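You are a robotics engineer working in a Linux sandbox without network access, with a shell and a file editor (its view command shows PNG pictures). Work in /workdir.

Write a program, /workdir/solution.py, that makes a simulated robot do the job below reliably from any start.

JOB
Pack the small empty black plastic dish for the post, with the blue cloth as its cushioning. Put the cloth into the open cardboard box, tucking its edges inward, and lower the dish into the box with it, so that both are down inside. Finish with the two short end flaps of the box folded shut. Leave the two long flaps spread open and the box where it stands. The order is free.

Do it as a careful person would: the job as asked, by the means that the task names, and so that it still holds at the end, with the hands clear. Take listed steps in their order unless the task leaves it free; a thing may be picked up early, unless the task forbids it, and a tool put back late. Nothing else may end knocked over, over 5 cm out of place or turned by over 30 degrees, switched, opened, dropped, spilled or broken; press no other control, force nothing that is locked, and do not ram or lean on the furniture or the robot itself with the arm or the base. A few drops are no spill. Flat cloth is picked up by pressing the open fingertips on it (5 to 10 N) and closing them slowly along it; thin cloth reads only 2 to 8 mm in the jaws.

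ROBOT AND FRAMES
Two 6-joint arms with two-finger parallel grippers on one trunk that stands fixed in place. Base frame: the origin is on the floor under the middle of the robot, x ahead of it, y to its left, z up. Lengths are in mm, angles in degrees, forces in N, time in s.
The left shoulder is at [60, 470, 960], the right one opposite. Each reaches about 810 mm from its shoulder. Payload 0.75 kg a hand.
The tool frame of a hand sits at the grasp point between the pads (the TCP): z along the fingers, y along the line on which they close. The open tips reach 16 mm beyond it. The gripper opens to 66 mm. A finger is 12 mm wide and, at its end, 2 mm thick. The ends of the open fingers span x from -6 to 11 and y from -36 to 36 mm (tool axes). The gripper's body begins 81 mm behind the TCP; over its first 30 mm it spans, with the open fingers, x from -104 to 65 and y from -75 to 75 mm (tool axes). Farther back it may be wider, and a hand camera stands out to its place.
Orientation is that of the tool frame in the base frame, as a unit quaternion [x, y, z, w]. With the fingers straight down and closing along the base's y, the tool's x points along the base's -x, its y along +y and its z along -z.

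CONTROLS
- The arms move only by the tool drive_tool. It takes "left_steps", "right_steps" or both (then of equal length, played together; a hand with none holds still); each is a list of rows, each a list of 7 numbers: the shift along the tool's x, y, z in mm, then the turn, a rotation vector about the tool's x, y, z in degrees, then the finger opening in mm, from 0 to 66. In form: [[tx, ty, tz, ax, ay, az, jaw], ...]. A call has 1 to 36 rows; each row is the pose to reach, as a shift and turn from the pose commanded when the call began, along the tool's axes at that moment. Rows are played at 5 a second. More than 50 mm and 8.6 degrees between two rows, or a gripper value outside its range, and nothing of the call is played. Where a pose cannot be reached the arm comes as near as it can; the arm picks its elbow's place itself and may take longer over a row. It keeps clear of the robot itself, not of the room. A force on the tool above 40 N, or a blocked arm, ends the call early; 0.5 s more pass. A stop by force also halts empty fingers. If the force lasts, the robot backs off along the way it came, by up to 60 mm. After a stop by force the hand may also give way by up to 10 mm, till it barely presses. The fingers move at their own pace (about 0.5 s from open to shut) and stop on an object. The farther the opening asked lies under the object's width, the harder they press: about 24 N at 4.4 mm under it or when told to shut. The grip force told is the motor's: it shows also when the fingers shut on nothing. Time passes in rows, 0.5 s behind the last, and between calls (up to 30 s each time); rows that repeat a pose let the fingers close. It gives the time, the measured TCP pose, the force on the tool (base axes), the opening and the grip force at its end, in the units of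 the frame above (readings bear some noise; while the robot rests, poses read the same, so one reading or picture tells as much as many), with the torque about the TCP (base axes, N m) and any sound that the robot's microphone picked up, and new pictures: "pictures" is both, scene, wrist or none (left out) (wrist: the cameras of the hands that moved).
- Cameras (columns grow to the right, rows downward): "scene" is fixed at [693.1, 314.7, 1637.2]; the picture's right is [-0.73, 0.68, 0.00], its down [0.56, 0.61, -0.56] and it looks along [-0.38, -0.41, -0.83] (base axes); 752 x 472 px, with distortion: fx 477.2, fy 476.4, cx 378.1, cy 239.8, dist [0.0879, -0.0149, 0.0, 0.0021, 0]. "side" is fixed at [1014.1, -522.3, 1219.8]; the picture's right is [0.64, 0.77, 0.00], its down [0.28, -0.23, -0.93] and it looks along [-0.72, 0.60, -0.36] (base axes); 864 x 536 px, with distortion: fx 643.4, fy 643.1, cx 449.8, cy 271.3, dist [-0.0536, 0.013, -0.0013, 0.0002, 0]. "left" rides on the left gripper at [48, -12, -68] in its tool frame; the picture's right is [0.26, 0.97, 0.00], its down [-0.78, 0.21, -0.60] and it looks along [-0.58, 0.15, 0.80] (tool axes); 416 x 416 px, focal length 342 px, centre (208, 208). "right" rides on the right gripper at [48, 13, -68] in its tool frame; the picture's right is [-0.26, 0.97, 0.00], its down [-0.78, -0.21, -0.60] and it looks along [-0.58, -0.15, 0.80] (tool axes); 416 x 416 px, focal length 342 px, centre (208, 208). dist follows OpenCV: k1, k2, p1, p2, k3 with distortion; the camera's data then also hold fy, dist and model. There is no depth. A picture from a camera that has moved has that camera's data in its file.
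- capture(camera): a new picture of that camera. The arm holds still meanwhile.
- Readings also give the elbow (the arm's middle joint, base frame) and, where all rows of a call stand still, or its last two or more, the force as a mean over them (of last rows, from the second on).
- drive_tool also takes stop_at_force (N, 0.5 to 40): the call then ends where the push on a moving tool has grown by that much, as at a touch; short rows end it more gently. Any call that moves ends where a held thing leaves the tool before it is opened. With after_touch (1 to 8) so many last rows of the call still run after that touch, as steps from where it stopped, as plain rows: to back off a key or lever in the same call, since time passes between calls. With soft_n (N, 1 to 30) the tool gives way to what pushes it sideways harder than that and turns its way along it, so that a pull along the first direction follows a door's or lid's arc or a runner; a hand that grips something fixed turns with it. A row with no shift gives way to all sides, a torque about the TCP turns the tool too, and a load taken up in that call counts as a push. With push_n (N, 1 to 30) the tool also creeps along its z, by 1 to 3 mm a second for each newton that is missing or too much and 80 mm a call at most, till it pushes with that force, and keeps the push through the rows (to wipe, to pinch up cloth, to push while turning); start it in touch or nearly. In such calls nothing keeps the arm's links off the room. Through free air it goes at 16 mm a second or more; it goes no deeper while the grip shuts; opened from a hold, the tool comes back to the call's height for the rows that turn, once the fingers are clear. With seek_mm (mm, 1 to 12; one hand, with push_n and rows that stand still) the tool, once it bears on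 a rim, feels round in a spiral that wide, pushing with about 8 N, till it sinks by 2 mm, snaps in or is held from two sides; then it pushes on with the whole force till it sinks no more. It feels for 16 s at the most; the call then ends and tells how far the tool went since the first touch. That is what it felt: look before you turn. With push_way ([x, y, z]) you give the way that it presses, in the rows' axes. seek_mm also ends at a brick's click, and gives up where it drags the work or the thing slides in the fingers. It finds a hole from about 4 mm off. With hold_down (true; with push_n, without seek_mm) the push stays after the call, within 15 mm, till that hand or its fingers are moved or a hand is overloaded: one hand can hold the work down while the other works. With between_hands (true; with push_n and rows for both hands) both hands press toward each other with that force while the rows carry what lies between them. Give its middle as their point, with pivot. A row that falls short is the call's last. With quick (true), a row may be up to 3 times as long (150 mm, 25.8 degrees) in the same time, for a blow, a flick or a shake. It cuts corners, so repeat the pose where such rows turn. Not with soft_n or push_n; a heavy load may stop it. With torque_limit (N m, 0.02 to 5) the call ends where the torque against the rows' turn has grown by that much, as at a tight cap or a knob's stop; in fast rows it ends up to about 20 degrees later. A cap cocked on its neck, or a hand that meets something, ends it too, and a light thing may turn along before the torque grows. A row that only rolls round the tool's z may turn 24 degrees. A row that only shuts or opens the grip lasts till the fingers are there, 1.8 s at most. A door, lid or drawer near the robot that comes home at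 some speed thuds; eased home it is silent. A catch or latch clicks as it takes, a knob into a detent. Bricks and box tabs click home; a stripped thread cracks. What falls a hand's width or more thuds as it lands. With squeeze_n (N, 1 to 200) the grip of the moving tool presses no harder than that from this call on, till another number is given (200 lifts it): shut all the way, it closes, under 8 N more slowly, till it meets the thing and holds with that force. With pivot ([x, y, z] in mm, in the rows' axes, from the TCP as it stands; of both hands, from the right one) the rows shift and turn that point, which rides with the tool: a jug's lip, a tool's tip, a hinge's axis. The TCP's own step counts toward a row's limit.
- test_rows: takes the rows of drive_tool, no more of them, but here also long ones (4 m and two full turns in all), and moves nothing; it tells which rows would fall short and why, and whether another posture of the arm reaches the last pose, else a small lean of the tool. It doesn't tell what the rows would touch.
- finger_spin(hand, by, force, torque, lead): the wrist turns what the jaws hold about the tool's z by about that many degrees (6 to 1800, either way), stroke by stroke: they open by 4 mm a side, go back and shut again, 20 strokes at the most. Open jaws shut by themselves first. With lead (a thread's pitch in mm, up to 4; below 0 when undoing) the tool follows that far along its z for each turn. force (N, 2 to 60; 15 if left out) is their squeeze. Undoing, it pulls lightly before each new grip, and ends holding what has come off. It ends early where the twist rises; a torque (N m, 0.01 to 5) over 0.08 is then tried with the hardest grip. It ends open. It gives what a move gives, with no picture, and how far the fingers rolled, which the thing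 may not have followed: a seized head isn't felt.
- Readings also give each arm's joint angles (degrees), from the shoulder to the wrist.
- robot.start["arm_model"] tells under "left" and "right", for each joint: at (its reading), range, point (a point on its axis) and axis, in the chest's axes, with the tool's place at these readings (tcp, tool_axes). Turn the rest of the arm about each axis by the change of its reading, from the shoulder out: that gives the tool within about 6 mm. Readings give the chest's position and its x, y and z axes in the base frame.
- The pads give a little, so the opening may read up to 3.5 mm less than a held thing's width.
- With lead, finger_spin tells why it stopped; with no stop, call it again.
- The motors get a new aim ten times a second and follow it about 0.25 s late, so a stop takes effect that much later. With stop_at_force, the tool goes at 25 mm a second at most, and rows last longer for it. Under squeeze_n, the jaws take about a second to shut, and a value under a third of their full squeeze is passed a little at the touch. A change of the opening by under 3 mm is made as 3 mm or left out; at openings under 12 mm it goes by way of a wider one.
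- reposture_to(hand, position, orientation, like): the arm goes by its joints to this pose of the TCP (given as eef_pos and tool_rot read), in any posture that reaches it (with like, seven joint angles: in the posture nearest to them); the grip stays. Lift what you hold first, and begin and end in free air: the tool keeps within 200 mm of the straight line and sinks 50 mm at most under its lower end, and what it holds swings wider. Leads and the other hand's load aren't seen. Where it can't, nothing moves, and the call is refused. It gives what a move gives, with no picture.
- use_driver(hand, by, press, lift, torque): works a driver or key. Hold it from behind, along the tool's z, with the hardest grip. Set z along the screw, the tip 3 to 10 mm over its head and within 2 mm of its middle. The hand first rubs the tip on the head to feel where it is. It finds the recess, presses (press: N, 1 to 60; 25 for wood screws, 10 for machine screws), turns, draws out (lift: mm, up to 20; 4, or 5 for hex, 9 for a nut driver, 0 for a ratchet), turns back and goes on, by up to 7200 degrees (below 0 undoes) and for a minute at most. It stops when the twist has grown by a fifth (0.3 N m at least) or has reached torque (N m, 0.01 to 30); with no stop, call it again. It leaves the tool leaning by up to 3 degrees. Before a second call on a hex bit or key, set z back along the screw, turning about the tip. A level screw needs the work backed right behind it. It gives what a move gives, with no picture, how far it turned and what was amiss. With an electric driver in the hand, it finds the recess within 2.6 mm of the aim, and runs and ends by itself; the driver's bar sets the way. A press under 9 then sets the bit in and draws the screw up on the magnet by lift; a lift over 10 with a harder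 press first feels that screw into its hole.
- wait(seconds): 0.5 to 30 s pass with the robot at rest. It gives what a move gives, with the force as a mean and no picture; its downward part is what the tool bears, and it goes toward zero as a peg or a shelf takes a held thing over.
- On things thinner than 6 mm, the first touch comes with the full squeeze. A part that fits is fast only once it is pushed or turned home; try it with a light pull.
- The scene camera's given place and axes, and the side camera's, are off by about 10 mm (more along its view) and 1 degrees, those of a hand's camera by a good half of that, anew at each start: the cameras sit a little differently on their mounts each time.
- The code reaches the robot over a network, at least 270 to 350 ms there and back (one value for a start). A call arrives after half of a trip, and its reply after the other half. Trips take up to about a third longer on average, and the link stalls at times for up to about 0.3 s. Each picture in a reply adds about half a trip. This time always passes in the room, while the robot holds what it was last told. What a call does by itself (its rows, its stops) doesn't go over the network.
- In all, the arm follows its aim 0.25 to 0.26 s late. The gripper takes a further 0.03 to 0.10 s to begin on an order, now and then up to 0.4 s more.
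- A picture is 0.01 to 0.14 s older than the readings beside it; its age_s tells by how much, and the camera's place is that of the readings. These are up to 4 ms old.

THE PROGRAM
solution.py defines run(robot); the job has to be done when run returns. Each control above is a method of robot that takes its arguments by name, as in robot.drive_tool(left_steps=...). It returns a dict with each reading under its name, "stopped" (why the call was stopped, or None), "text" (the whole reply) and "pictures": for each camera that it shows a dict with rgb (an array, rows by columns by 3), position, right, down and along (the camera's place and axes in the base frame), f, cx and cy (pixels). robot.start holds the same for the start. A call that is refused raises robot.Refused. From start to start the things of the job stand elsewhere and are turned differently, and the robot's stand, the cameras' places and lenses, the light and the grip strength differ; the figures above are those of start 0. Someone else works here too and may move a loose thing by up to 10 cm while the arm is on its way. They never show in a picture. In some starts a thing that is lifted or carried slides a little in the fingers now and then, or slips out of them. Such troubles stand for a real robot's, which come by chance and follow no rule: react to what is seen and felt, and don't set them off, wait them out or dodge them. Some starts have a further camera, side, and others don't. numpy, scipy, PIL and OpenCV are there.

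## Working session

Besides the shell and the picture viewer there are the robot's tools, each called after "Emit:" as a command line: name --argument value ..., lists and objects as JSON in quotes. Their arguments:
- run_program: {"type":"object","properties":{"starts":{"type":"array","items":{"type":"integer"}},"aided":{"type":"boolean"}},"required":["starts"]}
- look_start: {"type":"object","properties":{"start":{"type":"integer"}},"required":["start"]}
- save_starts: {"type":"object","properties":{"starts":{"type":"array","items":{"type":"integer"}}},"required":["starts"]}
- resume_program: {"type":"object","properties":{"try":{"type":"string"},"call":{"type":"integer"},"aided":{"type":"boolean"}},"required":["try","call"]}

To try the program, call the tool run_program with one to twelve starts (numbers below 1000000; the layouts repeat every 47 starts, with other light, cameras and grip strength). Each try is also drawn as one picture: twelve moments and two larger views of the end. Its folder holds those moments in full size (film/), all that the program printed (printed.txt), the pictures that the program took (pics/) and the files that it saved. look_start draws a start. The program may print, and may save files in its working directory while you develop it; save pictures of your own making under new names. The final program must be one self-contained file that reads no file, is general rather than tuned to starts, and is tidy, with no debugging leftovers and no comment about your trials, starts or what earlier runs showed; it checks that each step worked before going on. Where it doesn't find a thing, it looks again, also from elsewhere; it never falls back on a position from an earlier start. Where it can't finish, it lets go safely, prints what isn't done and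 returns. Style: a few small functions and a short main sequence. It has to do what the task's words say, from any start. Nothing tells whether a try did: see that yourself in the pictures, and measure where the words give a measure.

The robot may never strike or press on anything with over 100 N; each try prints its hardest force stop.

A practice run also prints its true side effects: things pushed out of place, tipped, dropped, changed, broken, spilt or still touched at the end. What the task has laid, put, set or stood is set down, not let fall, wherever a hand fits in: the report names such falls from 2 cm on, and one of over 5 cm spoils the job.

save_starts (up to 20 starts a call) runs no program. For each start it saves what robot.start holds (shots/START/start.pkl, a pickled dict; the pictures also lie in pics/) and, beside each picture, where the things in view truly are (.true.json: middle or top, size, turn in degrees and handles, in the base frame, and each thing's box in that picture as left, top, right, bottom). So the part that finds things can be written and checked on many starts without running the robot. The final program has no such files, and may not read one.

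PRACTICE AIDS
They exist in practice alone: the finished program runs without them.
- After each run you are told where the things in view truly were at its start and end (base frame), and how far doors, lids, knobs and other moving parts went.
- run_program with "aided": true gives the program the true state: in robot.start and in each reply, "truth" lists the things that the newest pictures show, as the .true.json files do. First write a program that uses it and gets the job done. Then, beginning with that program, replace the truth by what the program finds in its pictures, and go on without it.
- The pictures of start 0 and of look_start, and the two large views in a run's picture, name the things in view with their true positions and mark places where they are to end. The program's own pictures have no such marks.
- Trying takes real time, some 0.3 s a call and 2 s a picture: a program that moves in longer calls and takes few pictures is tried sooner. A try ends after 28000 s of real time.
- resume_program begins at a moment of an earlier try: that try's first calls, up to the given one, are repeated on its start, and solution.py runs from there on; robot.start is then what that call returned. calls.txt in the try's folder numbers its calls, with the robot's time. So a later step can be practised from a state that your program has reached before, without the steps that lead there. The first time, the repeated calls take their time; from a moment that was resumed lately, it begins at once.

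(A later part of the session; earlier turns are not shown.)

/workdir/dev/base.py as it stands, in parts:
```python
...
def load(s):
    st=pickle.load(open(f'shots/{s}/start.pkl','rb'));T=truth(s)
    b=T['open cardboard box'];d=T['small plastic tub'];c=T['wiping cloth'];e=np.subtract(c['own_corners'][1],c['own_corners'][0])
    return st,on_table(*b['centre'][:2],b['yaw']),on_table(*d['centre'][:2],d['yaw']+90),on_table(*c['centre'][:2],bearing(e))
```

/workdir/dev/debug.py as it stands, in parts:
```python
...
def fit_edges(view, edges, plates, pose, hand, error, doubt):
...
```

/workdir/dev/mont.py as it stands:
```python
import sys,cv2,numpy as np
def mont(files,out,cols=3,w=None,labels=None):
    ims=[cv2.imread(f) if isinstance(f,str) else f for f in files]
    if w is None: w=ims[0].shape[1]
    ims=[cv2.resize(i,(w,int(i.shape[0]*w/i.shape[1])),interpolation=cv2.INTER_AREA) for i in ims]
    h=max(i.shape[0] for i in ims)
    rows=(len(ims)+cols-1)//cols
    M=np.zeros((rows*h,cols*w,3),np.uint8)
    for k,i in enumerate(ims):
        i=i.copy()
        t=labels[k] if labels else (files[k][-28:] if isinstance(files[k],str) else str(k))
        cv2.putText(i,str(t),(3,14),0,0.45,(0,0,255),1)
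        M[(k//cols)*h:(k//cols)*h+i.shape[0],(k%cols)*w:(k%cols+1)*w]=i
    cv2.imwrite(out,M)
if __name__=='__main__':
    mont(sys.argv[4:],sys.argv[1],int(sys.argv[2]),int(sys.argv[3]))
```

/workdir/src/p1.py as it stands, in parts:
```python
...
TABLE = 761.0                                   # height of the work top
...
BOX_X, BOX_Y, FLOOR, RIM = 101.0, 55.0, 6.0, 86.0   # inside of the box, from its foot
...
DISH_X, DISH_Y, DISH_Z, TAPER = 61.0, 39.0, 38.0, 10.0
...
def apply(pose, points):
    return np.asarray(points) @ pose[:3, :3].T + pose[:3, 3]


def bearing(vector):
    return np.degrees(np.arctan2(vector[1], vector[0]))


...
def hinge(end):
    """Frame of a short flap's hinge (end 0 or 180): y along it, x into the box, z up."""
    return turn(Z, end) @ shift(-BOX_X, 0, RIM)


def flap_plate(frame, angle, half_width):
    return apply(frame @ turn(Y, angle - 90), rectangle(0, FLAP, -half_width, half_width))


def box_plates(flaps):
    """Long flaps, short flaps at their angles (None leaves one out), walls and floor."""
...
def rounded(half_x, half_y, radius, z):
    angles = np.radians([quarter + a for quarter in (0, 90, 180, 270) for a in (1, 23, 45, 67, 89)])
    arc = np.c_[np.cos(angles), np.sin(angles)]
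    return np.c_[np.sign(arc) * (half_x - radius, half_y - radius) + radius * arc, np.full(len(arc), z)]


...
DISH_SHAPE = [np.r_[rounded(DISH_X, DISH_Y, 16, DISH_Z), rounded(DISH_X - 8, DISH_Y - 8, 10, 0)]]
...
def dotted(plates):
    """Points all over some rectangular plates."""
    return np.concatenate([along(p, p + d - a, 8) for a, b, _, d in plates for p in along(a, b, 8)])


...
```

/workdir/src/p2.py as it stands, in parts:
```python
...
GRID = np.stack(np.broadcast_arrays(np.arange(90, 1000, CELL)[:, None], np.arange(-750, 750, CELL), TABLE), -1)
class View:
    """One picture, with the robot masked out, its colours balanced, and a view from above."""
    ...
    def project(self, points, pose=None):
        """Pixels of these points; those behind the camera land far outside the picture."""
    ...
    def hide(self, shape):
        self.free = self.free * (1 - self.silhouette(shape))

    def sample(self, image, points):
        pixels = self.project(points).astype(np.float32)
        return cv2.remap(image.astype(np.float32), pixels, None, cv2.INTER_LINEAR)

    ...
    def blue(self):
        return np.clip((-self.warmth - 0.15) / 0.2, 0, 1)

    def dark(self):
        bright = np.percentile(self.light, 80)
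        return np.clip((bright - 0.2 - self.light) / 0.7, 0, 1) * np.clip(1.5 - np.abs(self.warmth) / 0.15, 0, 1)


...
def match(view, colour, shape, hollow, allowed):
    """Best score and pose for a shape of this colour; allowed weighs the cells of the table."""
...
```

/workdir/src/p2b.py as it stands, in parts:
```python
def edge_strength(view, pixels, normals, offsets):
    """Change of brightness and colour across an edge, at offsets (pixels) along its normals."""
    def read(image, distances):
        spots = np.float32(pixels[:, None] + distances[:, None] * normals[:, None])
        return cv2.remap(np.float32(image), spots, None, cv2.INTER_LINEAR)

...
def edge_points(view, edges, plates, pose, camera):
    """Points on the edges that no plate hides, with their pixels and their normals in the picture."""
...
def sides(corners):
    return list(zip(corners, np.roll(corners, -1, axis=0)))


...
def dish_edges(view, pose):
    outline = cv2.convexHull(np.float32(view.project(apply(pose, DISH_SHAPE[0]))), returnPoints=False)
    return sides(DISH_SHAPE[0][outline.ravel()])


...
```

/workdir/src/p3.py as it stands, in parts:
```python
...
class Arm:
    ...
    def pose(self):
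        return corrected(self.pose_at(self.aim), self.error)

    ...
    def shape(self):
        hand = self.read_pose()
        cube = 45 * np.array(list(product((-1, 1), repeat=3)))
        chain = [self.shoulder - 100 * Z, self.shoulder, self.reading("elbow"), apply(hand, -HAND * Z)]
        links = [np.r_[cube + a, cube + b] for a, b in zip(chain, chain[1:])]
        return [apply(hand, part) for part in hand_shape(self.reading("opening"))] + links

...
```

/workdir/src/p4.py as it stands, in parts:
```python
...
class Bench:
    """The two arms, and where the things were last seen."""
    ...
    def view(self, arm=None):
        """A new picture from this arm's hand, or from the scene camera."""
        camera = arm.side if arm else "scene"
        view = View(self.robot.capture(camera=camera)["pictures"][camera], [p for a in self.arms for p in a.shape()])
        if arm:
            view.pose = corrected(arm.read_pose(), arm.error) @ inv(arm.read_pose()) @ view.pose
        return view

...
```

```bash
cd /workdir; python3 - <<'E'
import pickle,numpy as np
np.set_printoptions(precision=1,suppress=True,linewidth=200)
for s in (1,12,14):
    L,J=pickle.load(open(f'runs/012_start{s}/log.pkl','rb'))
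    for j in J:
        if 'pinch_cloth' in j[1][:2]: print(s,j[1][:2],'cmd',j[2],'read',j[3])
L,J=pickle.load(open('runs/012_start11/log.pkl','rb'))
for j in J[-22:-16]: print(j[1][:2],'cmd',j[2],'read',j[3])
st=pickle.load(open('shots/11/start.pkl','rb'))
for side in ('left','right'):
    m=st['arm_model'][side]
    print(side,[(j['at'],j['range']) for j in m['joints']] if 'joints' in m else m)
E
grep -v '^$' runs/012_start11/printed.txt | grep -E -A1 '^#5[3-9]|^#6[01]' | grep -v '^--'| cut -c1-330 | sed -e "s/\"left joints allow[^\"]*\"//"
```

```text
1 ['move', 'pinch_cloth'] cmd [20.3  9.7 23.1 41.8 71.8 91.6] read [20.3  9.2 23.4 41.8 72.  91.4]
1 ['pinch_cloth', 'pack_x'] cmd [20.3  9.7 23.1 41.8 71.8 91.6] read [20.2  8.8 23.4 42.8 70.8 89.9]
12 ['move', 'pinch_cloth'] cmd [ -9.2   9.7  26.6 -49.7  69.7  94.8] read [ -9.1   9.2  25.8 -49.7  70.6  94.5]
12 ['pinch_cloth', 'pack_x'] cmd [ -9.2   9.7  26.6 -49.7  69.7  94.8] read [ -9.1   8.8  25.5 -50.2  70.   95.3]
14 ['move', 'pinch_cloth'] cmd [-32.1  11.1  26.8  31.   43.2 -52.9] read [-32.   10.1  25.1  30.3  44.5 -52.3]
14 ['pinch_cloth', 'pack_x'] cmd [-32.1  11.1  26.8  31.   43.2 -52.9] read [-32.1   9.   24.2  32.6  42.3 -53.3]
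['travel', 'fold_flap'] cmd [-72.   31.8  32.2  15.   73.1 147.1] read [-72.   32.2  33.3  14.9  73.4 147.1]
['move', 'fold_flap'] cmd [-71.9  30.4  40.   16.   64.2 144.5] read [-72.1  29.7  38.8  15.6  64.7 144.7]
['move', 'fold_flap'] cmd [-70.8  34.9  43.2  15.8  62.5 145.2] read [-71.   32.   42.7  15.6  62.4 145.4]
['move', 'fold_flap'] cmd [ -54.6   40.3   69.8  -55.4   38.8 -162.6] read [-59.5  40.5  64.1 -28.7  39.2 175. ]
['grip', 'fold_flap'] cmd [ -54.6   40.3   69.8  -55.4   38.8 -162.6] read [-59.5  40.9  64.6 -29.4  38.6 175.3]
['move', 'fold_flap'] cmd [ -50.4   48.5   69.   -51.3   45.  -165.6] read [-57.5  48.2  62.1 -26.7  45.9 174.3]
left {'at': [52.46, 19.63, 0.0, 68.63, 0.07, 92.52, 52.38], 'range': [[-175.0, 175.0], [-104.0, 70.0], [0.0, 0.0], [2.0, 178.0], [-175.0, 175.0], [-105.0, 126.0], [-175.0, 175.0]], 'point': [[60.0, 470.0, -48.1], [60.0, 470.0, 0.0], [60.0, 470.0, 0.0], [155.6, 345.6, 262.6], [277.4, 187.1, 268.6], [338.3, 107.8, 271.6], [337.3, 108.9, 166.9]], 'axis': [[0.0, 0.0, -1.0], [0.7929, 0.6093, 0.0], [0.0, 0.0, 0.0], [0.7929, 0.6093, 0.0], [-0.6091, 0.7925, -0.0303], [0.7929, 0.6093, -0.0011], [0.0092, -0.0101, 0.9999]], 'slides': [False, False, False, False, False, False, False], 'tcp': [336.5, 109.9, 71.9], 'tool_axes': [[-1.0, 0.0006, 0.0084], [0.0007, 0.9999, 0.0101], [-0.0084, 0.0101, -0.9999]]}
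right {'at': [50.46, 8.81, 0.0, 83.89, 0.03, 87.95, 50.35], 'range': [[-175.0, 175.0], [-104.0, 70.0], [0.0, 0.0], [2.0, 178.0], [-175.0, 175.0], [-105.0, 126.0], [-175.0, 175.0]], 'point': [[60.0, -470.0, -48.0], [60.0, -470.0, 0.0], [60.0, -470.0, 0.0], [126.7, -389.2, 287.3], [253.9, -235.1, 277.9], [317.5, -158.1, 273.2], [316.7, -159.0, 168.5]], 'axis': [[0.0, 0.0, 1.0], [-0.7712, 0.6366, 0.0], [0.0, 0.0, 0.0], [-0.7712, 0.6366, 0.0], [0.6359, 0.7704, -0.0471], [-0.7712, 0.6366, 0.0006], [-0.0077, -0.0084, -0.9999]], 'slides': [False, False, False, False, False, False, False], 'tcp': [316.0, -159.8, 73.5], 'tool_axes': [[-1.0, -0.0011, 0.0069], [-0.0012, 1.0, -0.0083], [-0.0069, -0.0084, -0.9999]]}
#54 l travel<fold_flap t=132/603 at=[ 297. -102.  933.] err=[-1.6  5.  -1. ] F=[ 1. -4.  5.] jaw=59.8/0.1 
#55 l move<fold_flap t=133/606 at=[ 298. -101.  879.] err=[-1.  -2.5  0.2] F=[ 2. -6.  6.] jaw=59.8/0.1 
#56 l move<fold_flap t=136/620 at=[306. -92. 879.] err=[-1.2 -2.2  2.7] F=[ 10. -32.  -0.] jaw=1.9/33.3 
#57 l move<fold_flap t=138/635 at=[320. -75. 870.] err=[-4.9 -6.8  5.4] F=[ 12. -22.   0.] jaw=1.9/32.8 
#58 l grip<fold_flap t=139/639 at=[320. -75. 870.] err=[-5.7 -6.9  7.1] F=[ 12. -21.  -4.] jaw=19.8/0.1 
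#59 l move<fold_flap t=141/642 at=[344. -48. 916.] err=[-16.4 -22.4  41.8] F=[-3.  2. -8.] jaw=19.8/0.1 
#60 l move<fold_flap t=144/644 at=[319. -77. 938.] err=[-15.2 -24.1  34.5] F=[-1.  7.  1.] jaw=0.0/25.5 
#61 l move<fold_flap t=146/652 at=[328. -66. 862.] err=[-4.1 -7.3 17.6] F=[  7. -24.   0.] jaw=0.0/25.9 
#62 l move<fold_flap t=148/654 at=[328. -66. 933.] err=[-16.7 -25.9  48.6] F=[-5. 18. -9.] jaw=0.0/26.1 
```

```bash
cd /workdir; cat dev/base.py | head -30; cat > dev/logs.py <<'E'
import pickle,glob,sys,numpy as np
exec(''.join(open(f'/workdir/src/{p}.py').read() for p in ('p1','p2','p2b','p3','p4','p5')))
np.set_printoptions(precision=2,suppress=True,linewidth=200)
def entries(pattern='01[0-9]_*'):
    for d in sorted(glob.glob('/workdir/runs/'+pattern)):
        try: L=pickle.load(open(d+'/log.pkl','rb'))[0]
        except Exception: continue
        for e in L:
            e['run']=d.split('/')[-1]; yield e
def view_of(e):
    v=View(e['pic'],e['shape']); v.pose=e['cam']; return v
def true_flaps(e):
    T=e['truth']; out={}
    for n in ('left','right'):
        f=T[n+' box flap']; x=apply(inv(e['fit']),f['pivot'])[0]; out[0 if x<0 else 180]=f['now']
    return out
E
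cat > dev/t5.py <<'E'
from logs import *
def angle2(view, box, end, dbg=False):
    plates=box_plates({})
    card=view.card()
    def support(angle):
        flap = flap_plate(hinge(end), angle, BOX_Y - 1)
        out=[]
        for edges in (sides(flap)[1:2], sides(flap)[0:3:2]):
            _, pixels, normals = edge_points(view, edges, plates, box, view.pose)
            if len(pixels) < 6: out.append(0); continue
            strength = edge_strength(view, pixels, normals, np.array([-0.7, 0.7])).mean(axis=1)
            out.append(np.mean(strength / (strength + 0.15)))
        inner = flap_plate(hinge(end), angle, BOX_Y - 8); inner=inner.mean(0)+(inner-inner.mean(0))*0.8
        pts=apply(box,dotted([inner]))[None]
        free=view.sample(view.free,pts)>0.99
        if free.sum()<8: return out+[0,1]
        return out+[view.sample(card,pts)[free].mean(), view.sample(view.light,pts)[free].std()]
    return np.array([[a]+support(a) for a in range(-84,93,2)])
D=[]
for e in entries():
    if e.get('box') and 'fit' in e:
        v=view_of(e); tf=true_flaps(e)
        for end in tf: D.append((e['run'],e['tag'],end,tf[end],angle2(v,e['fit'],end)))
pickle.dump(D,open('/tmp/flap.pkl','wb'))
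E
cd dev; time python3 t5.py; python3 - <<'E'
import pickle,numpy as np,collections
np.set_printoptions(precision=2,suppress=True,linewidth=200)
D=pickle.load(open('/tmp/flap.pkl','rb')); print(len(D), sorted(collections.Counter(round(d[3]/5)*5 for d in D).items()))
for name,f in dict(tip=lambda S:S[:,1], prod=lambda S:S[:,1]*S[:,2], pc=lambda S:S[:,1]*S[:,2]*S[:,3], sc=lambda S:(S[:,1]+S[:,2])*S[:,3]/(1+S[:,4]/0.05), pcu=lambda S:S[:,1]*S[:,2]*S[:,3]/(1+S[:,4]/0.05), pcu2=lambda S:np.sqrt(S[:,1]*S[:,2])*S[:,3]/(1+(S[:,4]/0.1)**2)).items():
    bad=[(d[0][4:],d[1][:3],d[3],int(d[4][f(d[4]).argmax(),0])) for d in D if abs(d[4][f(d[4]).argmax(),0]-d[3])>9]
    print(name,len(bad),bad[:14] if name=='pcu2' else '')
E
```

```text
import sys,pickle,time,json;sys.path.insert(0,'dev')
from mont import mont
from vis0 import truth
exec(''.join(open(f'src/{p}.py').read() for p in ('p1','p2','p2b','p3','p4','p5')))
np.set_printoptions(precision=1, suppress=True, linewidth=200)
def load(s):
    st=pickle.load(open(f'shots/{s}/start.pkl','rb'));T=truth(s)
    b=T['open cardboard box'];d=T['small plastic tub'];c=T['wiping cloth'];e=np.subtract(c['own_corners'][1],c['own_corners'][0])
    return st,on_table(*b['centre'][:2],b['yaw']),on_table(*d['centre'][:2],d['yaw']+90),on_table(*c['centre'][:2],bearing(e))
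261 [(-80, 9), (-70, 1), (-55, 1), (-50, 2), (-45, 4), (-40, 5), (-35, 2), (-30, 186), (-25, 5), (-20, 2), (75, 3), (80, 4), (85, 2), (90, 35)]
tip 133 
prod 83 
pc 78 
sc 34 
pcu 68 
pcu2 66 [('start0', '005', -30.0, -10), ('start0', '026', -30.1, -10), ('start4', '030', -30.0, 28), ('start4', '052', -30.1, 28), ('start19', '028', -30.0, -48), ('start19', '028', -30.0, 24), ('start19', '041', -30.0, -52), ('start19', '041', -30.0, -74), ('start36', '005', -30.0, -10), ('start36', '026', -30.1, -42), ('start36', '039', -30.1, 12), ('start39', '039', -30.1, 22), ('start39', '039', -30.1, -56), ('start4', '028', -30.1, 28)]
real	0m38.273s
user	0m37.791s
sys	0m0.235s
```

```bash
cd /workdir/dev; cat > t6.py <<'E'
from logs import *
D=pickle.load(open('/tmp/flap.pkl','rb'))
f=lambda S:(S[:,1]+S[:,2])*S[:,3]/(1+S[:,4]/0.05)
bad={(d[0],d[1],d[2]):int(d[4][f(d[4]).argmax(),0]) for d in D if abs(d[4][f(d[4]).argmax(),0]-d[3])>9}
ims=[];seen=set()
for e in entries():
    if e.get('box') and 'fit' in e:
        for end in (0,180):
            k=(e['run'],e['tag'],end)
            if k in bad and (e['run'],end) not in seen:
                seen.add((e['run'],end))
                v=view_of(e); im=e['pic']['rgb'][...,::-1].copy(); tf=true_flaps(e)
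                for a,c in ((tf[end],(0,255,0)),(bad[k],(0,0,255))):
                    cv2.polylines(im,[np.int32(v.project(apply(e['fit'],flap_plate(hinge(end),a,54))))],True,c,1)
                cv2.putText(im,f"{e['run'][4:]} {e['tag'][:3]} {tf[end]:.0f}>{bad[k]}",(5,410),0,.6,(0,255,255),2); ims.append(cv2.resize(im,(330,330)))
ims=ims[:15]
while len(ims)%5: ims.append(0*ims[0])
cv2.imwrite('m1.png',np.vstack([np.hstack(ims[i:i+5]) for i in range(0,len(ims),5)]))
E
python3 t6.py
```

```text
(no output)
```

View /workdir/dev/m1.png

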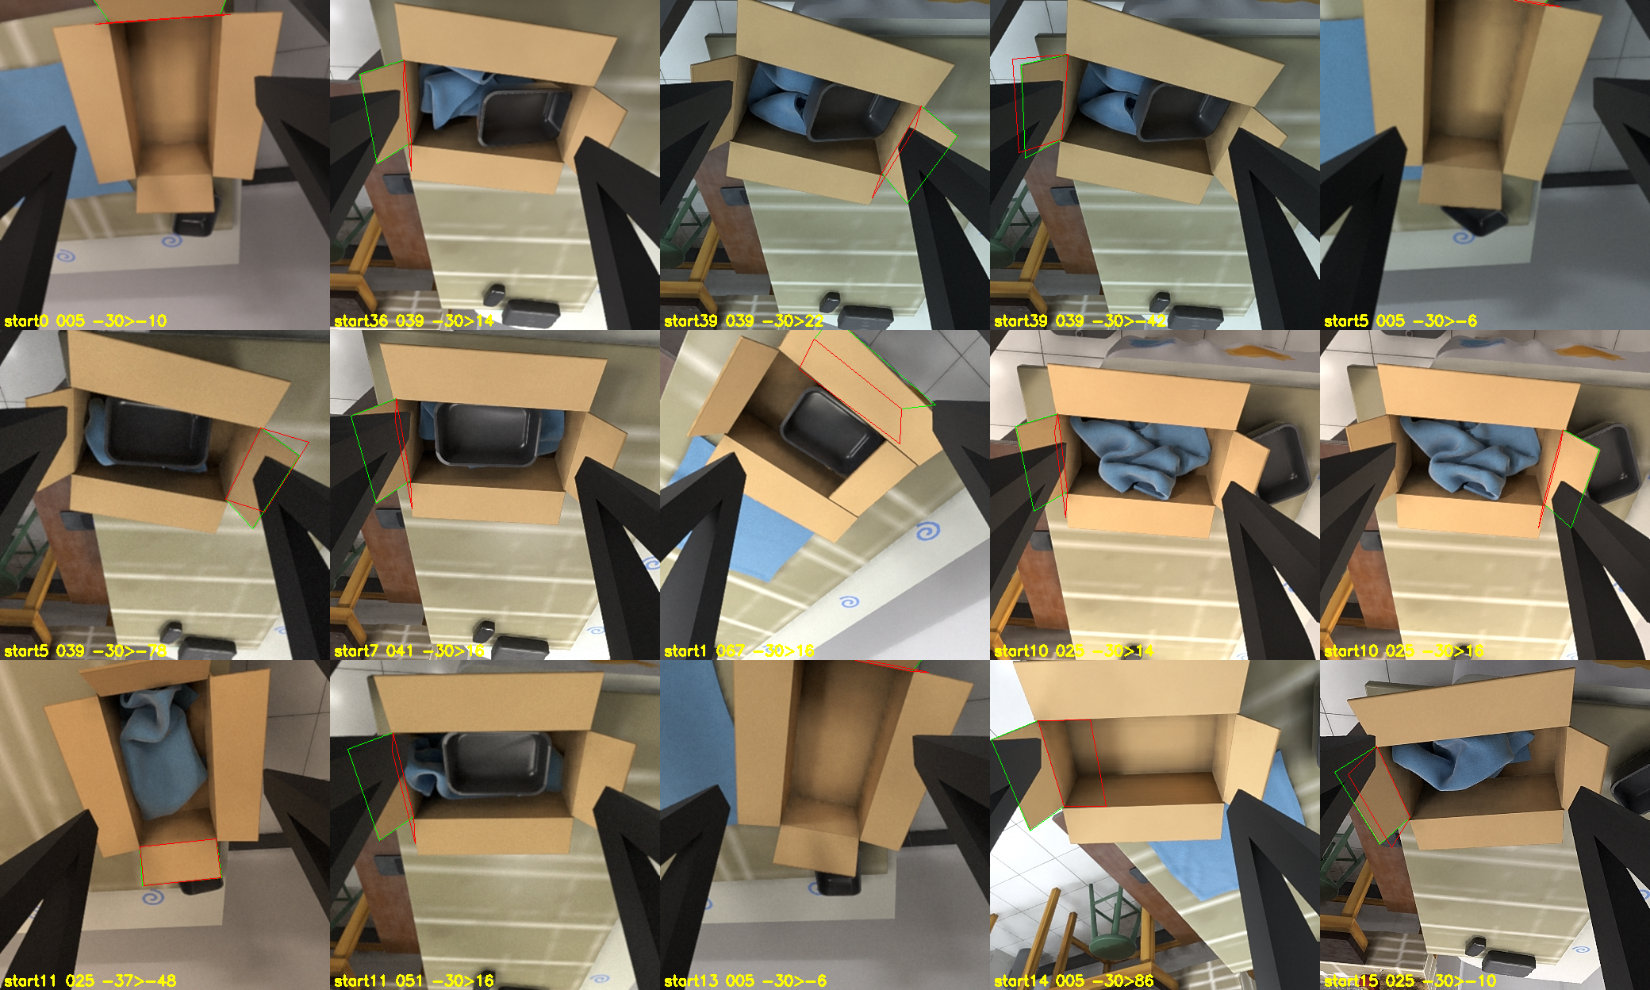

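```bash
cd /workdir/dev; cat > t7.py <<'E'
from logs import *
D=pickle.load(open('/tmp/flap.pkl','rb'))
vis={}
for e in entries():
    if e.get('box') and 'fit' in e:
        v=view_of(e); tf=true_flaps(e)
        for end in tf: vis[e['run'],e['tag'],end]=v.sample(v.free,apply(e['fit'],dotted([flap_plate(hinge(end),tf[end],54)]))[None]).mean()
D=[d for d in D if vis[d[:3]]>0.8]; print(len(D))
for name,f in dict(s=lambda S:S[:,1]+S[:,2],s2=lambda S:(S[:,1]+S[:,2])*S[:,3], sc=lambda S:(S[:,1]+S[:,2])*S[:,3]/(1+S[:,4]/0.05), sc1=lambda S:(S[:,1]+S[:,2])/(1+S[:,4]/0.05), sc2=lambda S:(S[:,1]+S[:,2])/(1+S[:,4]/0.15),sc3=lambda S:(S[:,1]+S[:,2])/(1+(S[:,4]/0.1)**2),pc=lambda S:np.sqrt(S[:,1]*S[:,2])/(1+(S[:,4]/0.1)**2)).items():
    bad=[(d[0][4:],d[1][:3],d[3],int(d[4][f(d[4]).argmax(),0])) for d in D if abs(d[4][f(d[4]).argmax(),0]-d[3])>6]
    print(name,len(bad),bad[:8])
E
python3 t7.py; cat > t8.py <<'E'
from logs import *
ims=[]
for e in entries('012*'):
    if e.get('hover')=='dish':
        v=view_of(e); im=e['pic']['rgb'][...,::-1].copy()
        d=np.uint8(v.dark()*255*(0.5+0.5*v.free))
        cv2.polylines(im,[cv2.convexHull(np.int32(v.project(apply(e['pose'],DISH_SHAPE[0]))))],True,(0,255,0),1)
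        ims.append(np.vstack([cv2.resize(im,(200,200)),cv2.resize(cv2.cvtColor(d,8),(200,200))]))
ims=ims[:18]
cv2.imwrite('m1.png',np.vstack([np.hstack(ims[i:i+9]) for i in range(0,len(ims),9)]))
E
python3 t8.py
```

```text
135
s 17 [('start36', '005', -30.0, -10), ('start36', '022', -30.1, -10), ('start7', '024', -30.1, -10), ('start1', '053', -18.5, -26), ('start10', '021', -30.1, -10), ('start11', '025', -37.4, -48), ('start11', '025', -30.1, -10), ('start12', '050', -30.0, 88)]
s2 9 [('start36', '005', -30.0, -10), ('start36', '022', -30.1, -10), ('start1', '053', -18.5, -26), ('start11', '025', -37.4, -48), ('start12', '050', -30.0, 88), ('start15', '021', -30.0, -6), ('start16', '005', -30.0, -12), ('start3', '029', -30.1, -44)]
sc 5 [('start1', '053', -18.5, -26), ('start1', '067', -30.1, 16), ('start11', '025', -37.4, -48), ('start3', '029', -30.1, -46), ('start3', '051', -30.1, -42)]
sc1 5 [('start1', '053', -18.5, -26), ('start1', '067', -30.1, 16), ('start11', '025', -37.4, -48), ('start3', '029', -30.1, -46), ('start3', '051', -30.1, -42)]
sc2 8 [('start36', '005', -30.0, -10), ('start36', '022', -30.1, -10), ('start1', '053', -18.5, -26), ('start1', '067', -30.1, 18), ('start11', '025', -37.4, -48), ('start3', '029', -30.1, -44), ('start3', '051', -30.1, -16), ('start3', '051', -30.1, -42)]
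sc3 6 [('start1', '053', -18.5, -26), ('start1', '067', -30.1, 18), ('start11', '025', -37.4, -48), ('start3', '029', -30.1, -44), ('start3', '051', -30.1, -16), ('start3', '051', -30.1, -42)]
pc 6 [('start36', '005', -30.0, -10), ('start1', '053', -18.5, -26), ('start11', '025', -37.4, -48), ('start3', '029', -30.1, -44), ('start3', '051', -30.1, -16), ('start3', '051', -30.1, -42)]
```

View /workdir/dev/m1.png

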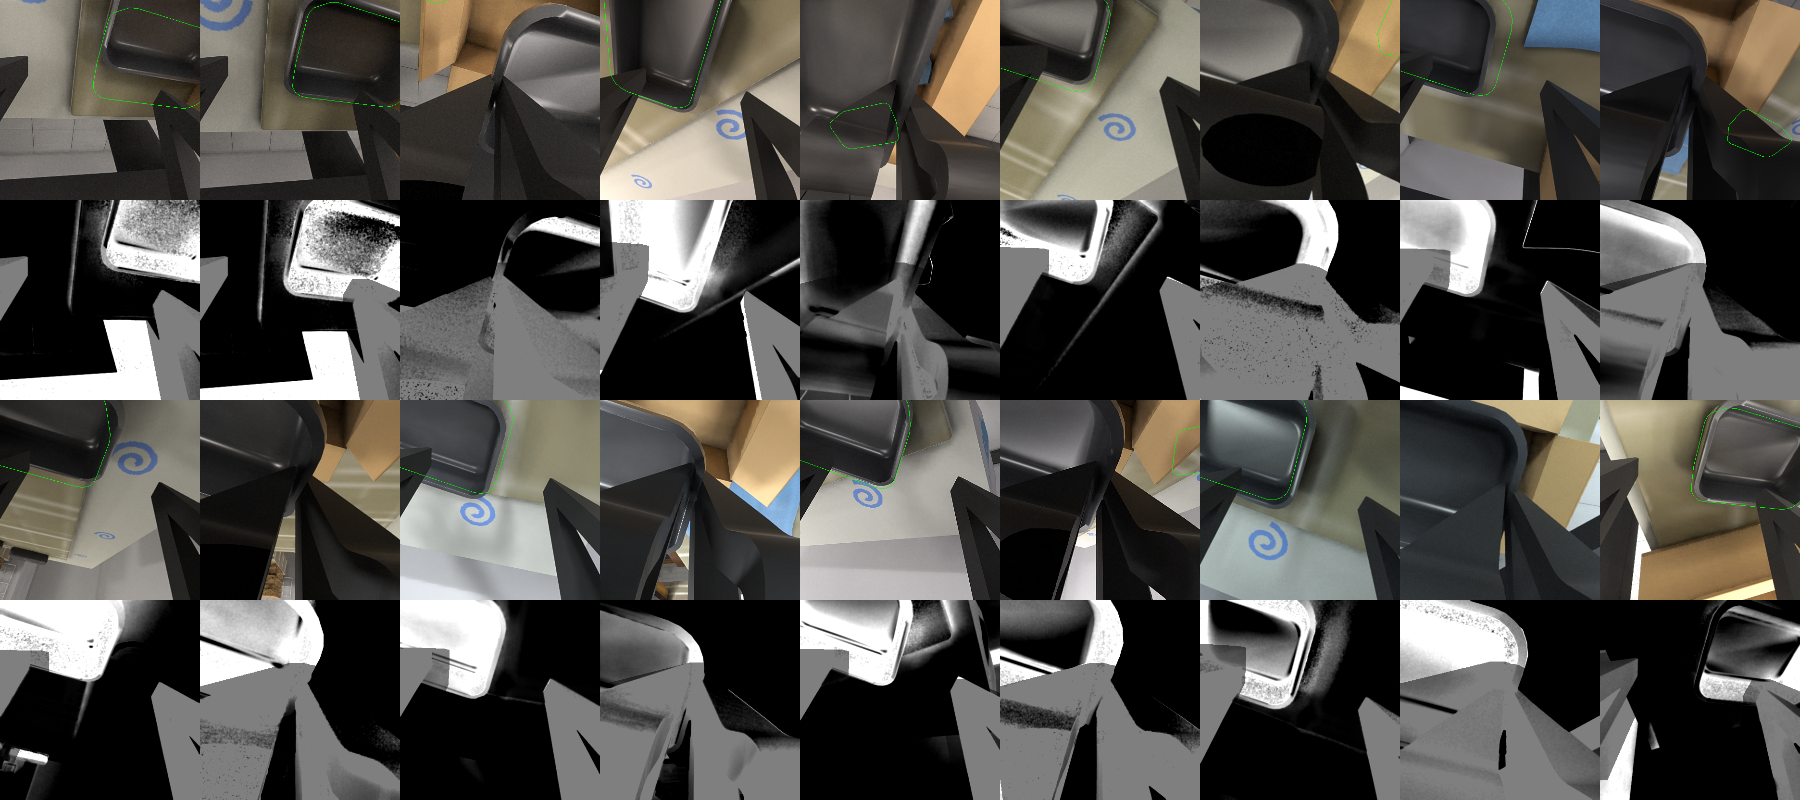

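```bash
cd /workdir/dev; cat > t9.py <<'E'
from logs import *
HOL=[rounded(DISH_X-14,DISH_Y-14,8,0)]
def sp(v,pose,hollow,within=180):
    allowed = np.clip(1 - 0.08 * norm(GRID - pose[:3, 3], axis=2) / within, 0, 1); allowed *= allowed > 0.92
    eye=v.pose[:3,3]; allowed = allowed * (norm((GRID - eye)[..., :2], axis=2) < 2 * (eye[2] - TABLE))
    return match(v,v.dark(),DISH_SHAPE,hollow,allowed)
last=None
for e in entries('012*'):
    if e.get('hover')=='dish' and e['hand'][2,3]<900:
        v=view_of(e); v.hide(apply(e['boxpose'],box_plates({0:-30,180:-30})))
        out=[]
        for h in ([],HOL):
            sc,p=sp(v,e['pose'],h); v.pose=e['cam']
            q,_,sh=fit_edges(v,dish_edges(v,p),[],p,e['hand'],e['error'],(2,.5,.5)); v.pose=e['cam']
            out.append(f"{sc:.2f} {(p-e['pose'])[:2,3].round()} {(bearing(p[:,0])-bearing(e['pose'][:,0])+90)%180-90:4.0f} -> {(q-e['pose'])[:2,3].round()} {(bearing(q[:,0])-bearing(e['pose'][:,0])+90)%180-90:4.0f} sh {sh:.2f}")
        print(e['run'],' | '.join(out))
for e in entries('01[12]*'):
    if e.get('box') is False:
        v=view_of(e); print(e['run'][4:],'%.2f %.2f'%tuple(sp(v,e['fit'],h)[0] for h in ([],HOL)),end='; ')
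E
python3 t9.py; cd ..; cat > dev/t10.py <<'E'
exec(open('dev/base.py').read())
class R: pass
for s in range(60):
    st,box,dish,cloth=load(s); r=R(); r.start=st; b=Bench(r)
    v=View(st['pictures']['scene'],[p for a in b.arms for p in a.shape()]); v.hide(apply(box,box_plates(b.flaps)))
    allowed = np.min([norm((GRID - arm.shoulder)[..., :2], axis=2) for arm in b.arms], axis=0) < 950
    m=np.uint8((v.sample(v.blue()*v.free,GRID)>0.5)&allowed); m=cv2.morphologyEx(m,cv2.MORPH_OPEN,np.ones((9,9)))
    n,lab,stats,cen=cv2.connectedComponentsWithStats(m); A=stats[1:,4]*9/67600; o=np.argsort(-A)
    if n<2: print(s,'none',end='; '); continue
    c=GRID[lab==o[0]+1].mean(0); print(s,'%.2f/%.2f e%d'%(A[o[0]],A[o[1]] if n>2 else 0,norm((c-cloth[:3,3])[:2])),end='; ')
E
python3 dev/t10.py
```

```text
012_start1 0.64 [30.  3.]    3 -> [31. -3.]    1 sh 0.83 | 0.66 [33.  2.]    4 -> [35. -3.]    1 sh 0.91
012_start1 0.63 [4. 9.]    4 -> [3. 5.]    2 sh 0.88 | 0.68 [4. 9.]    4 -> [3. 5.]    2 sh 0.85
012_start10 0.73 [3. 5.]   -0 -> [-1.  5.]   -3 sh 0.68 | 0.75 [3. 5.]   -0 -> [-1.  5.]   -3 sh 0.62
012_start11 0.51 [-4.  3.]    6 -> [-4.  3.]    6 sh 0.00 | 0.67 [-9.  3.]   -0 -> [-9.  3.]   -0 sh 0.00
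012_start12 0.73 [-6. 12.]    2 -> [-5. 15.]    0 sh 0.92 | 0.71 [18. -9.]  -88 -> [18. -9.]  -88 sh 0.00
012_start13 0.73 [-6. 12.]   -0 -> [-4.  9.]    5 sh 0.71 | 0.72 [-6. 12.]   -0 -> [-4.  9.]    5 sh 0.71
012_start14 0.75 [3. 5.]   -2 -> [5. 6.]   -2 sh 0.84 | 0.73 [-21. -13.]   89 -> [-19. -11.]  -89 sh 0.74
012_start15 0.67 [-11.   2.]  -10 -> [-6.  1.]   -3 sh 0.85 | 0.67 [-11.   2.]  -10 -> [-6.  1.]   -3 sh 0.85
012_start16 0.50 [-48.  16.]  -86 -> [-53.  16.]   89 sh 0.27 | 0.64 [-3.  4.]   -3 -> [-4.  3.]   -6 sh 0.66
012_start3 0.50 [ 5. -8.]   -3 -> [ 5. -4.]    0 sh 0.80 | 0.61 [ 5. -7.]   -3 -> [ 5. -4.]    0 sh 0.80
012_start6 0.58 [-3. 10.]    4 -> [2. 8.]    5 sh 0.70 | 0.67 [-3.  7.]   -1 -> [1. 8.]    2 sh 0.70
012_start8 0.62 [-2. -0.]   -3 -> [-1. -1.]   -4 sh 0.83 | 0.74 [-2. -0.]   -3 -> [-1. -1.]   -4 sh 0.83
012_start9 0.75 [-16.   7.]   -3 -> [-15.  10.]   -1 sh 0.87 | 0.75 [-15.   7.]   -0 -> [-13.  12.]    3 sh 0.79
start19 0.78 0.76; start36 0.74 0.86; start39 0.86 0.86; start4 0.84 0.85; start5 0.69 0.76; start7 0.85 0.85; start1 0.71 0.80; start1 0.70 0.78; start10 0.86 0.85; start11 0.81 0.81; start12 0.83 0.83; start13 0.78 0.81; start14 0.82 0.82; start15 0.77 0.79; start16 0.58 0.79; start3 0.82 0.82; start6 0.67 0.71; start8 0.84 0.83; start9 0.79 0.78; 0 0.99/0.00 e20; 1 0.80/0.00 e43; 2 0.78/0.00 e28; 3 1.02/0.00 e32; 4 0.85/0.00 e40; 5 0.73/0.00 e29; 6 0.63/0.00 e13; 7 0.99/0.00 e10; 8 0.89/0.00 e17; 9 0.93/0.00 e11; 10 1.00/0.00 e10; 11 0.74/0.00 e28; 12 0.76/0.00 e31; 13 0.73/0.00 e22; 14 0.74/0.00 e31; 15 0.78/0.00 e32; 16 0.62/0.00 e24; 17 0.75/0.00 e31; 18 0.60/0.00 e15; 19 0.75/0.00 e30; 20 0.93/0.00 e16; 21 0.77/0.00 e27; 22 0.76/0.00 e33; 23 0.81/0.00 e42; 24 0.99/0.00 e17; 25 0.79/0.00 e32; 26 0.78/0.00 e13; 27 0.87/0.00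 e42; 28 1.00/0.00 e20; 29 0.74/0.00 e42; 30 0.99/0.00 e16; 31 0.96/0.00 e20; 32 0.04/0.00 e115; 33 0.99/0.00 e15; 34 0.72/0.00 e22; 35 0.83/0.00 e35; 36 0.80/0.00 e33; 37 0.89/0.00 e3; 38 0.90/0.00 e10; 39 0.73/0.00 e33; 40 0.98/0.00 e12; 41 1.00/0.00 e12; 42 0.97/0.00 e9; 43 0.96/0.00 e15; 44 0.78/0.00 e35; 45 0.91/0.00 e27; 46 0.72/0.00 e26; 47 1.02/0.00 e26; 48 0.67/0.00 e24; 49 1.04/0.00 e49; 50 0.77/0.00 e40; 51 0.93/0.00 e26; 52 0.77/0.00 e33; 53 0.98/0.00 e6; 54 0.79/0.00 e51; 55 0.98/0.00 e4; 56 0.78/0.00 e32; 57 0.80/0.00 e34; 58 1.04/0.00 e7; 59 0.73/0.00 e24; 
```

```bash
cd /workdir/dev; cat > t11.py <<'E'
from logs import *
import itertools
for run,es in itertools.groupby(entries('01[012]*'),lambda e:e['run']):
    prev=None;out=[]
    for e in es:
        T=e['truth']; cur={k[-5:]:np.array(T[k]['centre']) for k in ('wiping cloth','small plastic tub','open cardboard box')}
        if prev:
            for k in cur:
                d=norm((cur[k]-prev[k])[:2])
                if 9<d<130: out.append(f"{e['tag'][:3]}{'h' if e.get('hover') else ''}:{k.strip()[-3:]}{d:.0f}")
        prev=cur
    print(run,' '.join(out))
E
python3 t11.py; grep -E '^#|TRUE' ../runs/012_start10/printed.txt | cut -c1-70 | sed -n '8,20p'
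```

```text
010_start0 
010_start4 
011_start19 
011_start36 
011_start39 
011_start4 041:tub76
011_start5 
011_start7 
012_start1 031h:tub30 040h:box9
012_start10 021:box17 047:oth13 047:box13 060:tub9 060:box10 073:oth12 073:tub12 073:box13
012_start11 051:tub9
012_start12 
012_start13 023:box19 049:tub9 063:tub13
012_start14 023:oth10 023:box17 061:box9 074:tub20 074:box25
012_start15 047:tub9 061:oth17 061:tub16 061:box19
012_start16 021:box10 074:oth25 074:tub35 074:box22
012_start3 038h:tub81
012_start6 049:tub11 076:oth52 076:tub29 076:box54
012_start8 051:tub15 064:oth18 064:tub24 064:box14 079:oth74 079:tub78 079:box78
012_start9 047:tub9 074:tub26
#12 r travel<lay_x t=38/158 at=[ 332.   61. 1129.] err=[-0.6  1.2 -3.1
      TRUE box [379.0, 3.0, 804.0] 44.0 0 flaps [-30.0, -30.0, -80.0, 
#14 r move<lay_x t=45/216 at=[406. -16. 832.] err=[-2.3 -4.8 -1.7] F=[
      TRUE box [383.0, 0.0, 804.0] 44.0 0 flaps [-30.0, -30.0, -80.0, 
#16 r grip<lay_x t=51/281 at=[406. -16. 832.] err=[-1.7 -6.7 -5.2] F=[
      TRUE box [391.0, -9.0, 804.0] 44.0 0 flaps [-30.1, -30.1, -80.0,
#18 r move<lay_x t=54/306 at=[406. -16. 942.] err=[-0.3 -3.2 -2.3] F=[
      TRUE box [391.0, -9.0, 804.0] 44.0 0 flaps [-30.1, -30.1, -80.0,
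#20 r travel<look_at t=60/314 at=[ 310.  -60. 1068.] err=[ 0.3 -2.  -2
      TRUE box [391.0, -9.0, 804.0] 44.0 0 flaps [-30.1, -30.1, -80.0,
#23 r travel<park t=68/327 at=[ 280. -410. 1087.] err=[-2.  -0.3  1.2]
#24 l travel<look_at t=72/330 at=[ 320.   62. 1073.] err=[1.1 0.6 0. ]
      TRUE box [391.0, -9.0, 804.0] 44.0 0 flaps [-30.1, -30.1, -80.0,
```

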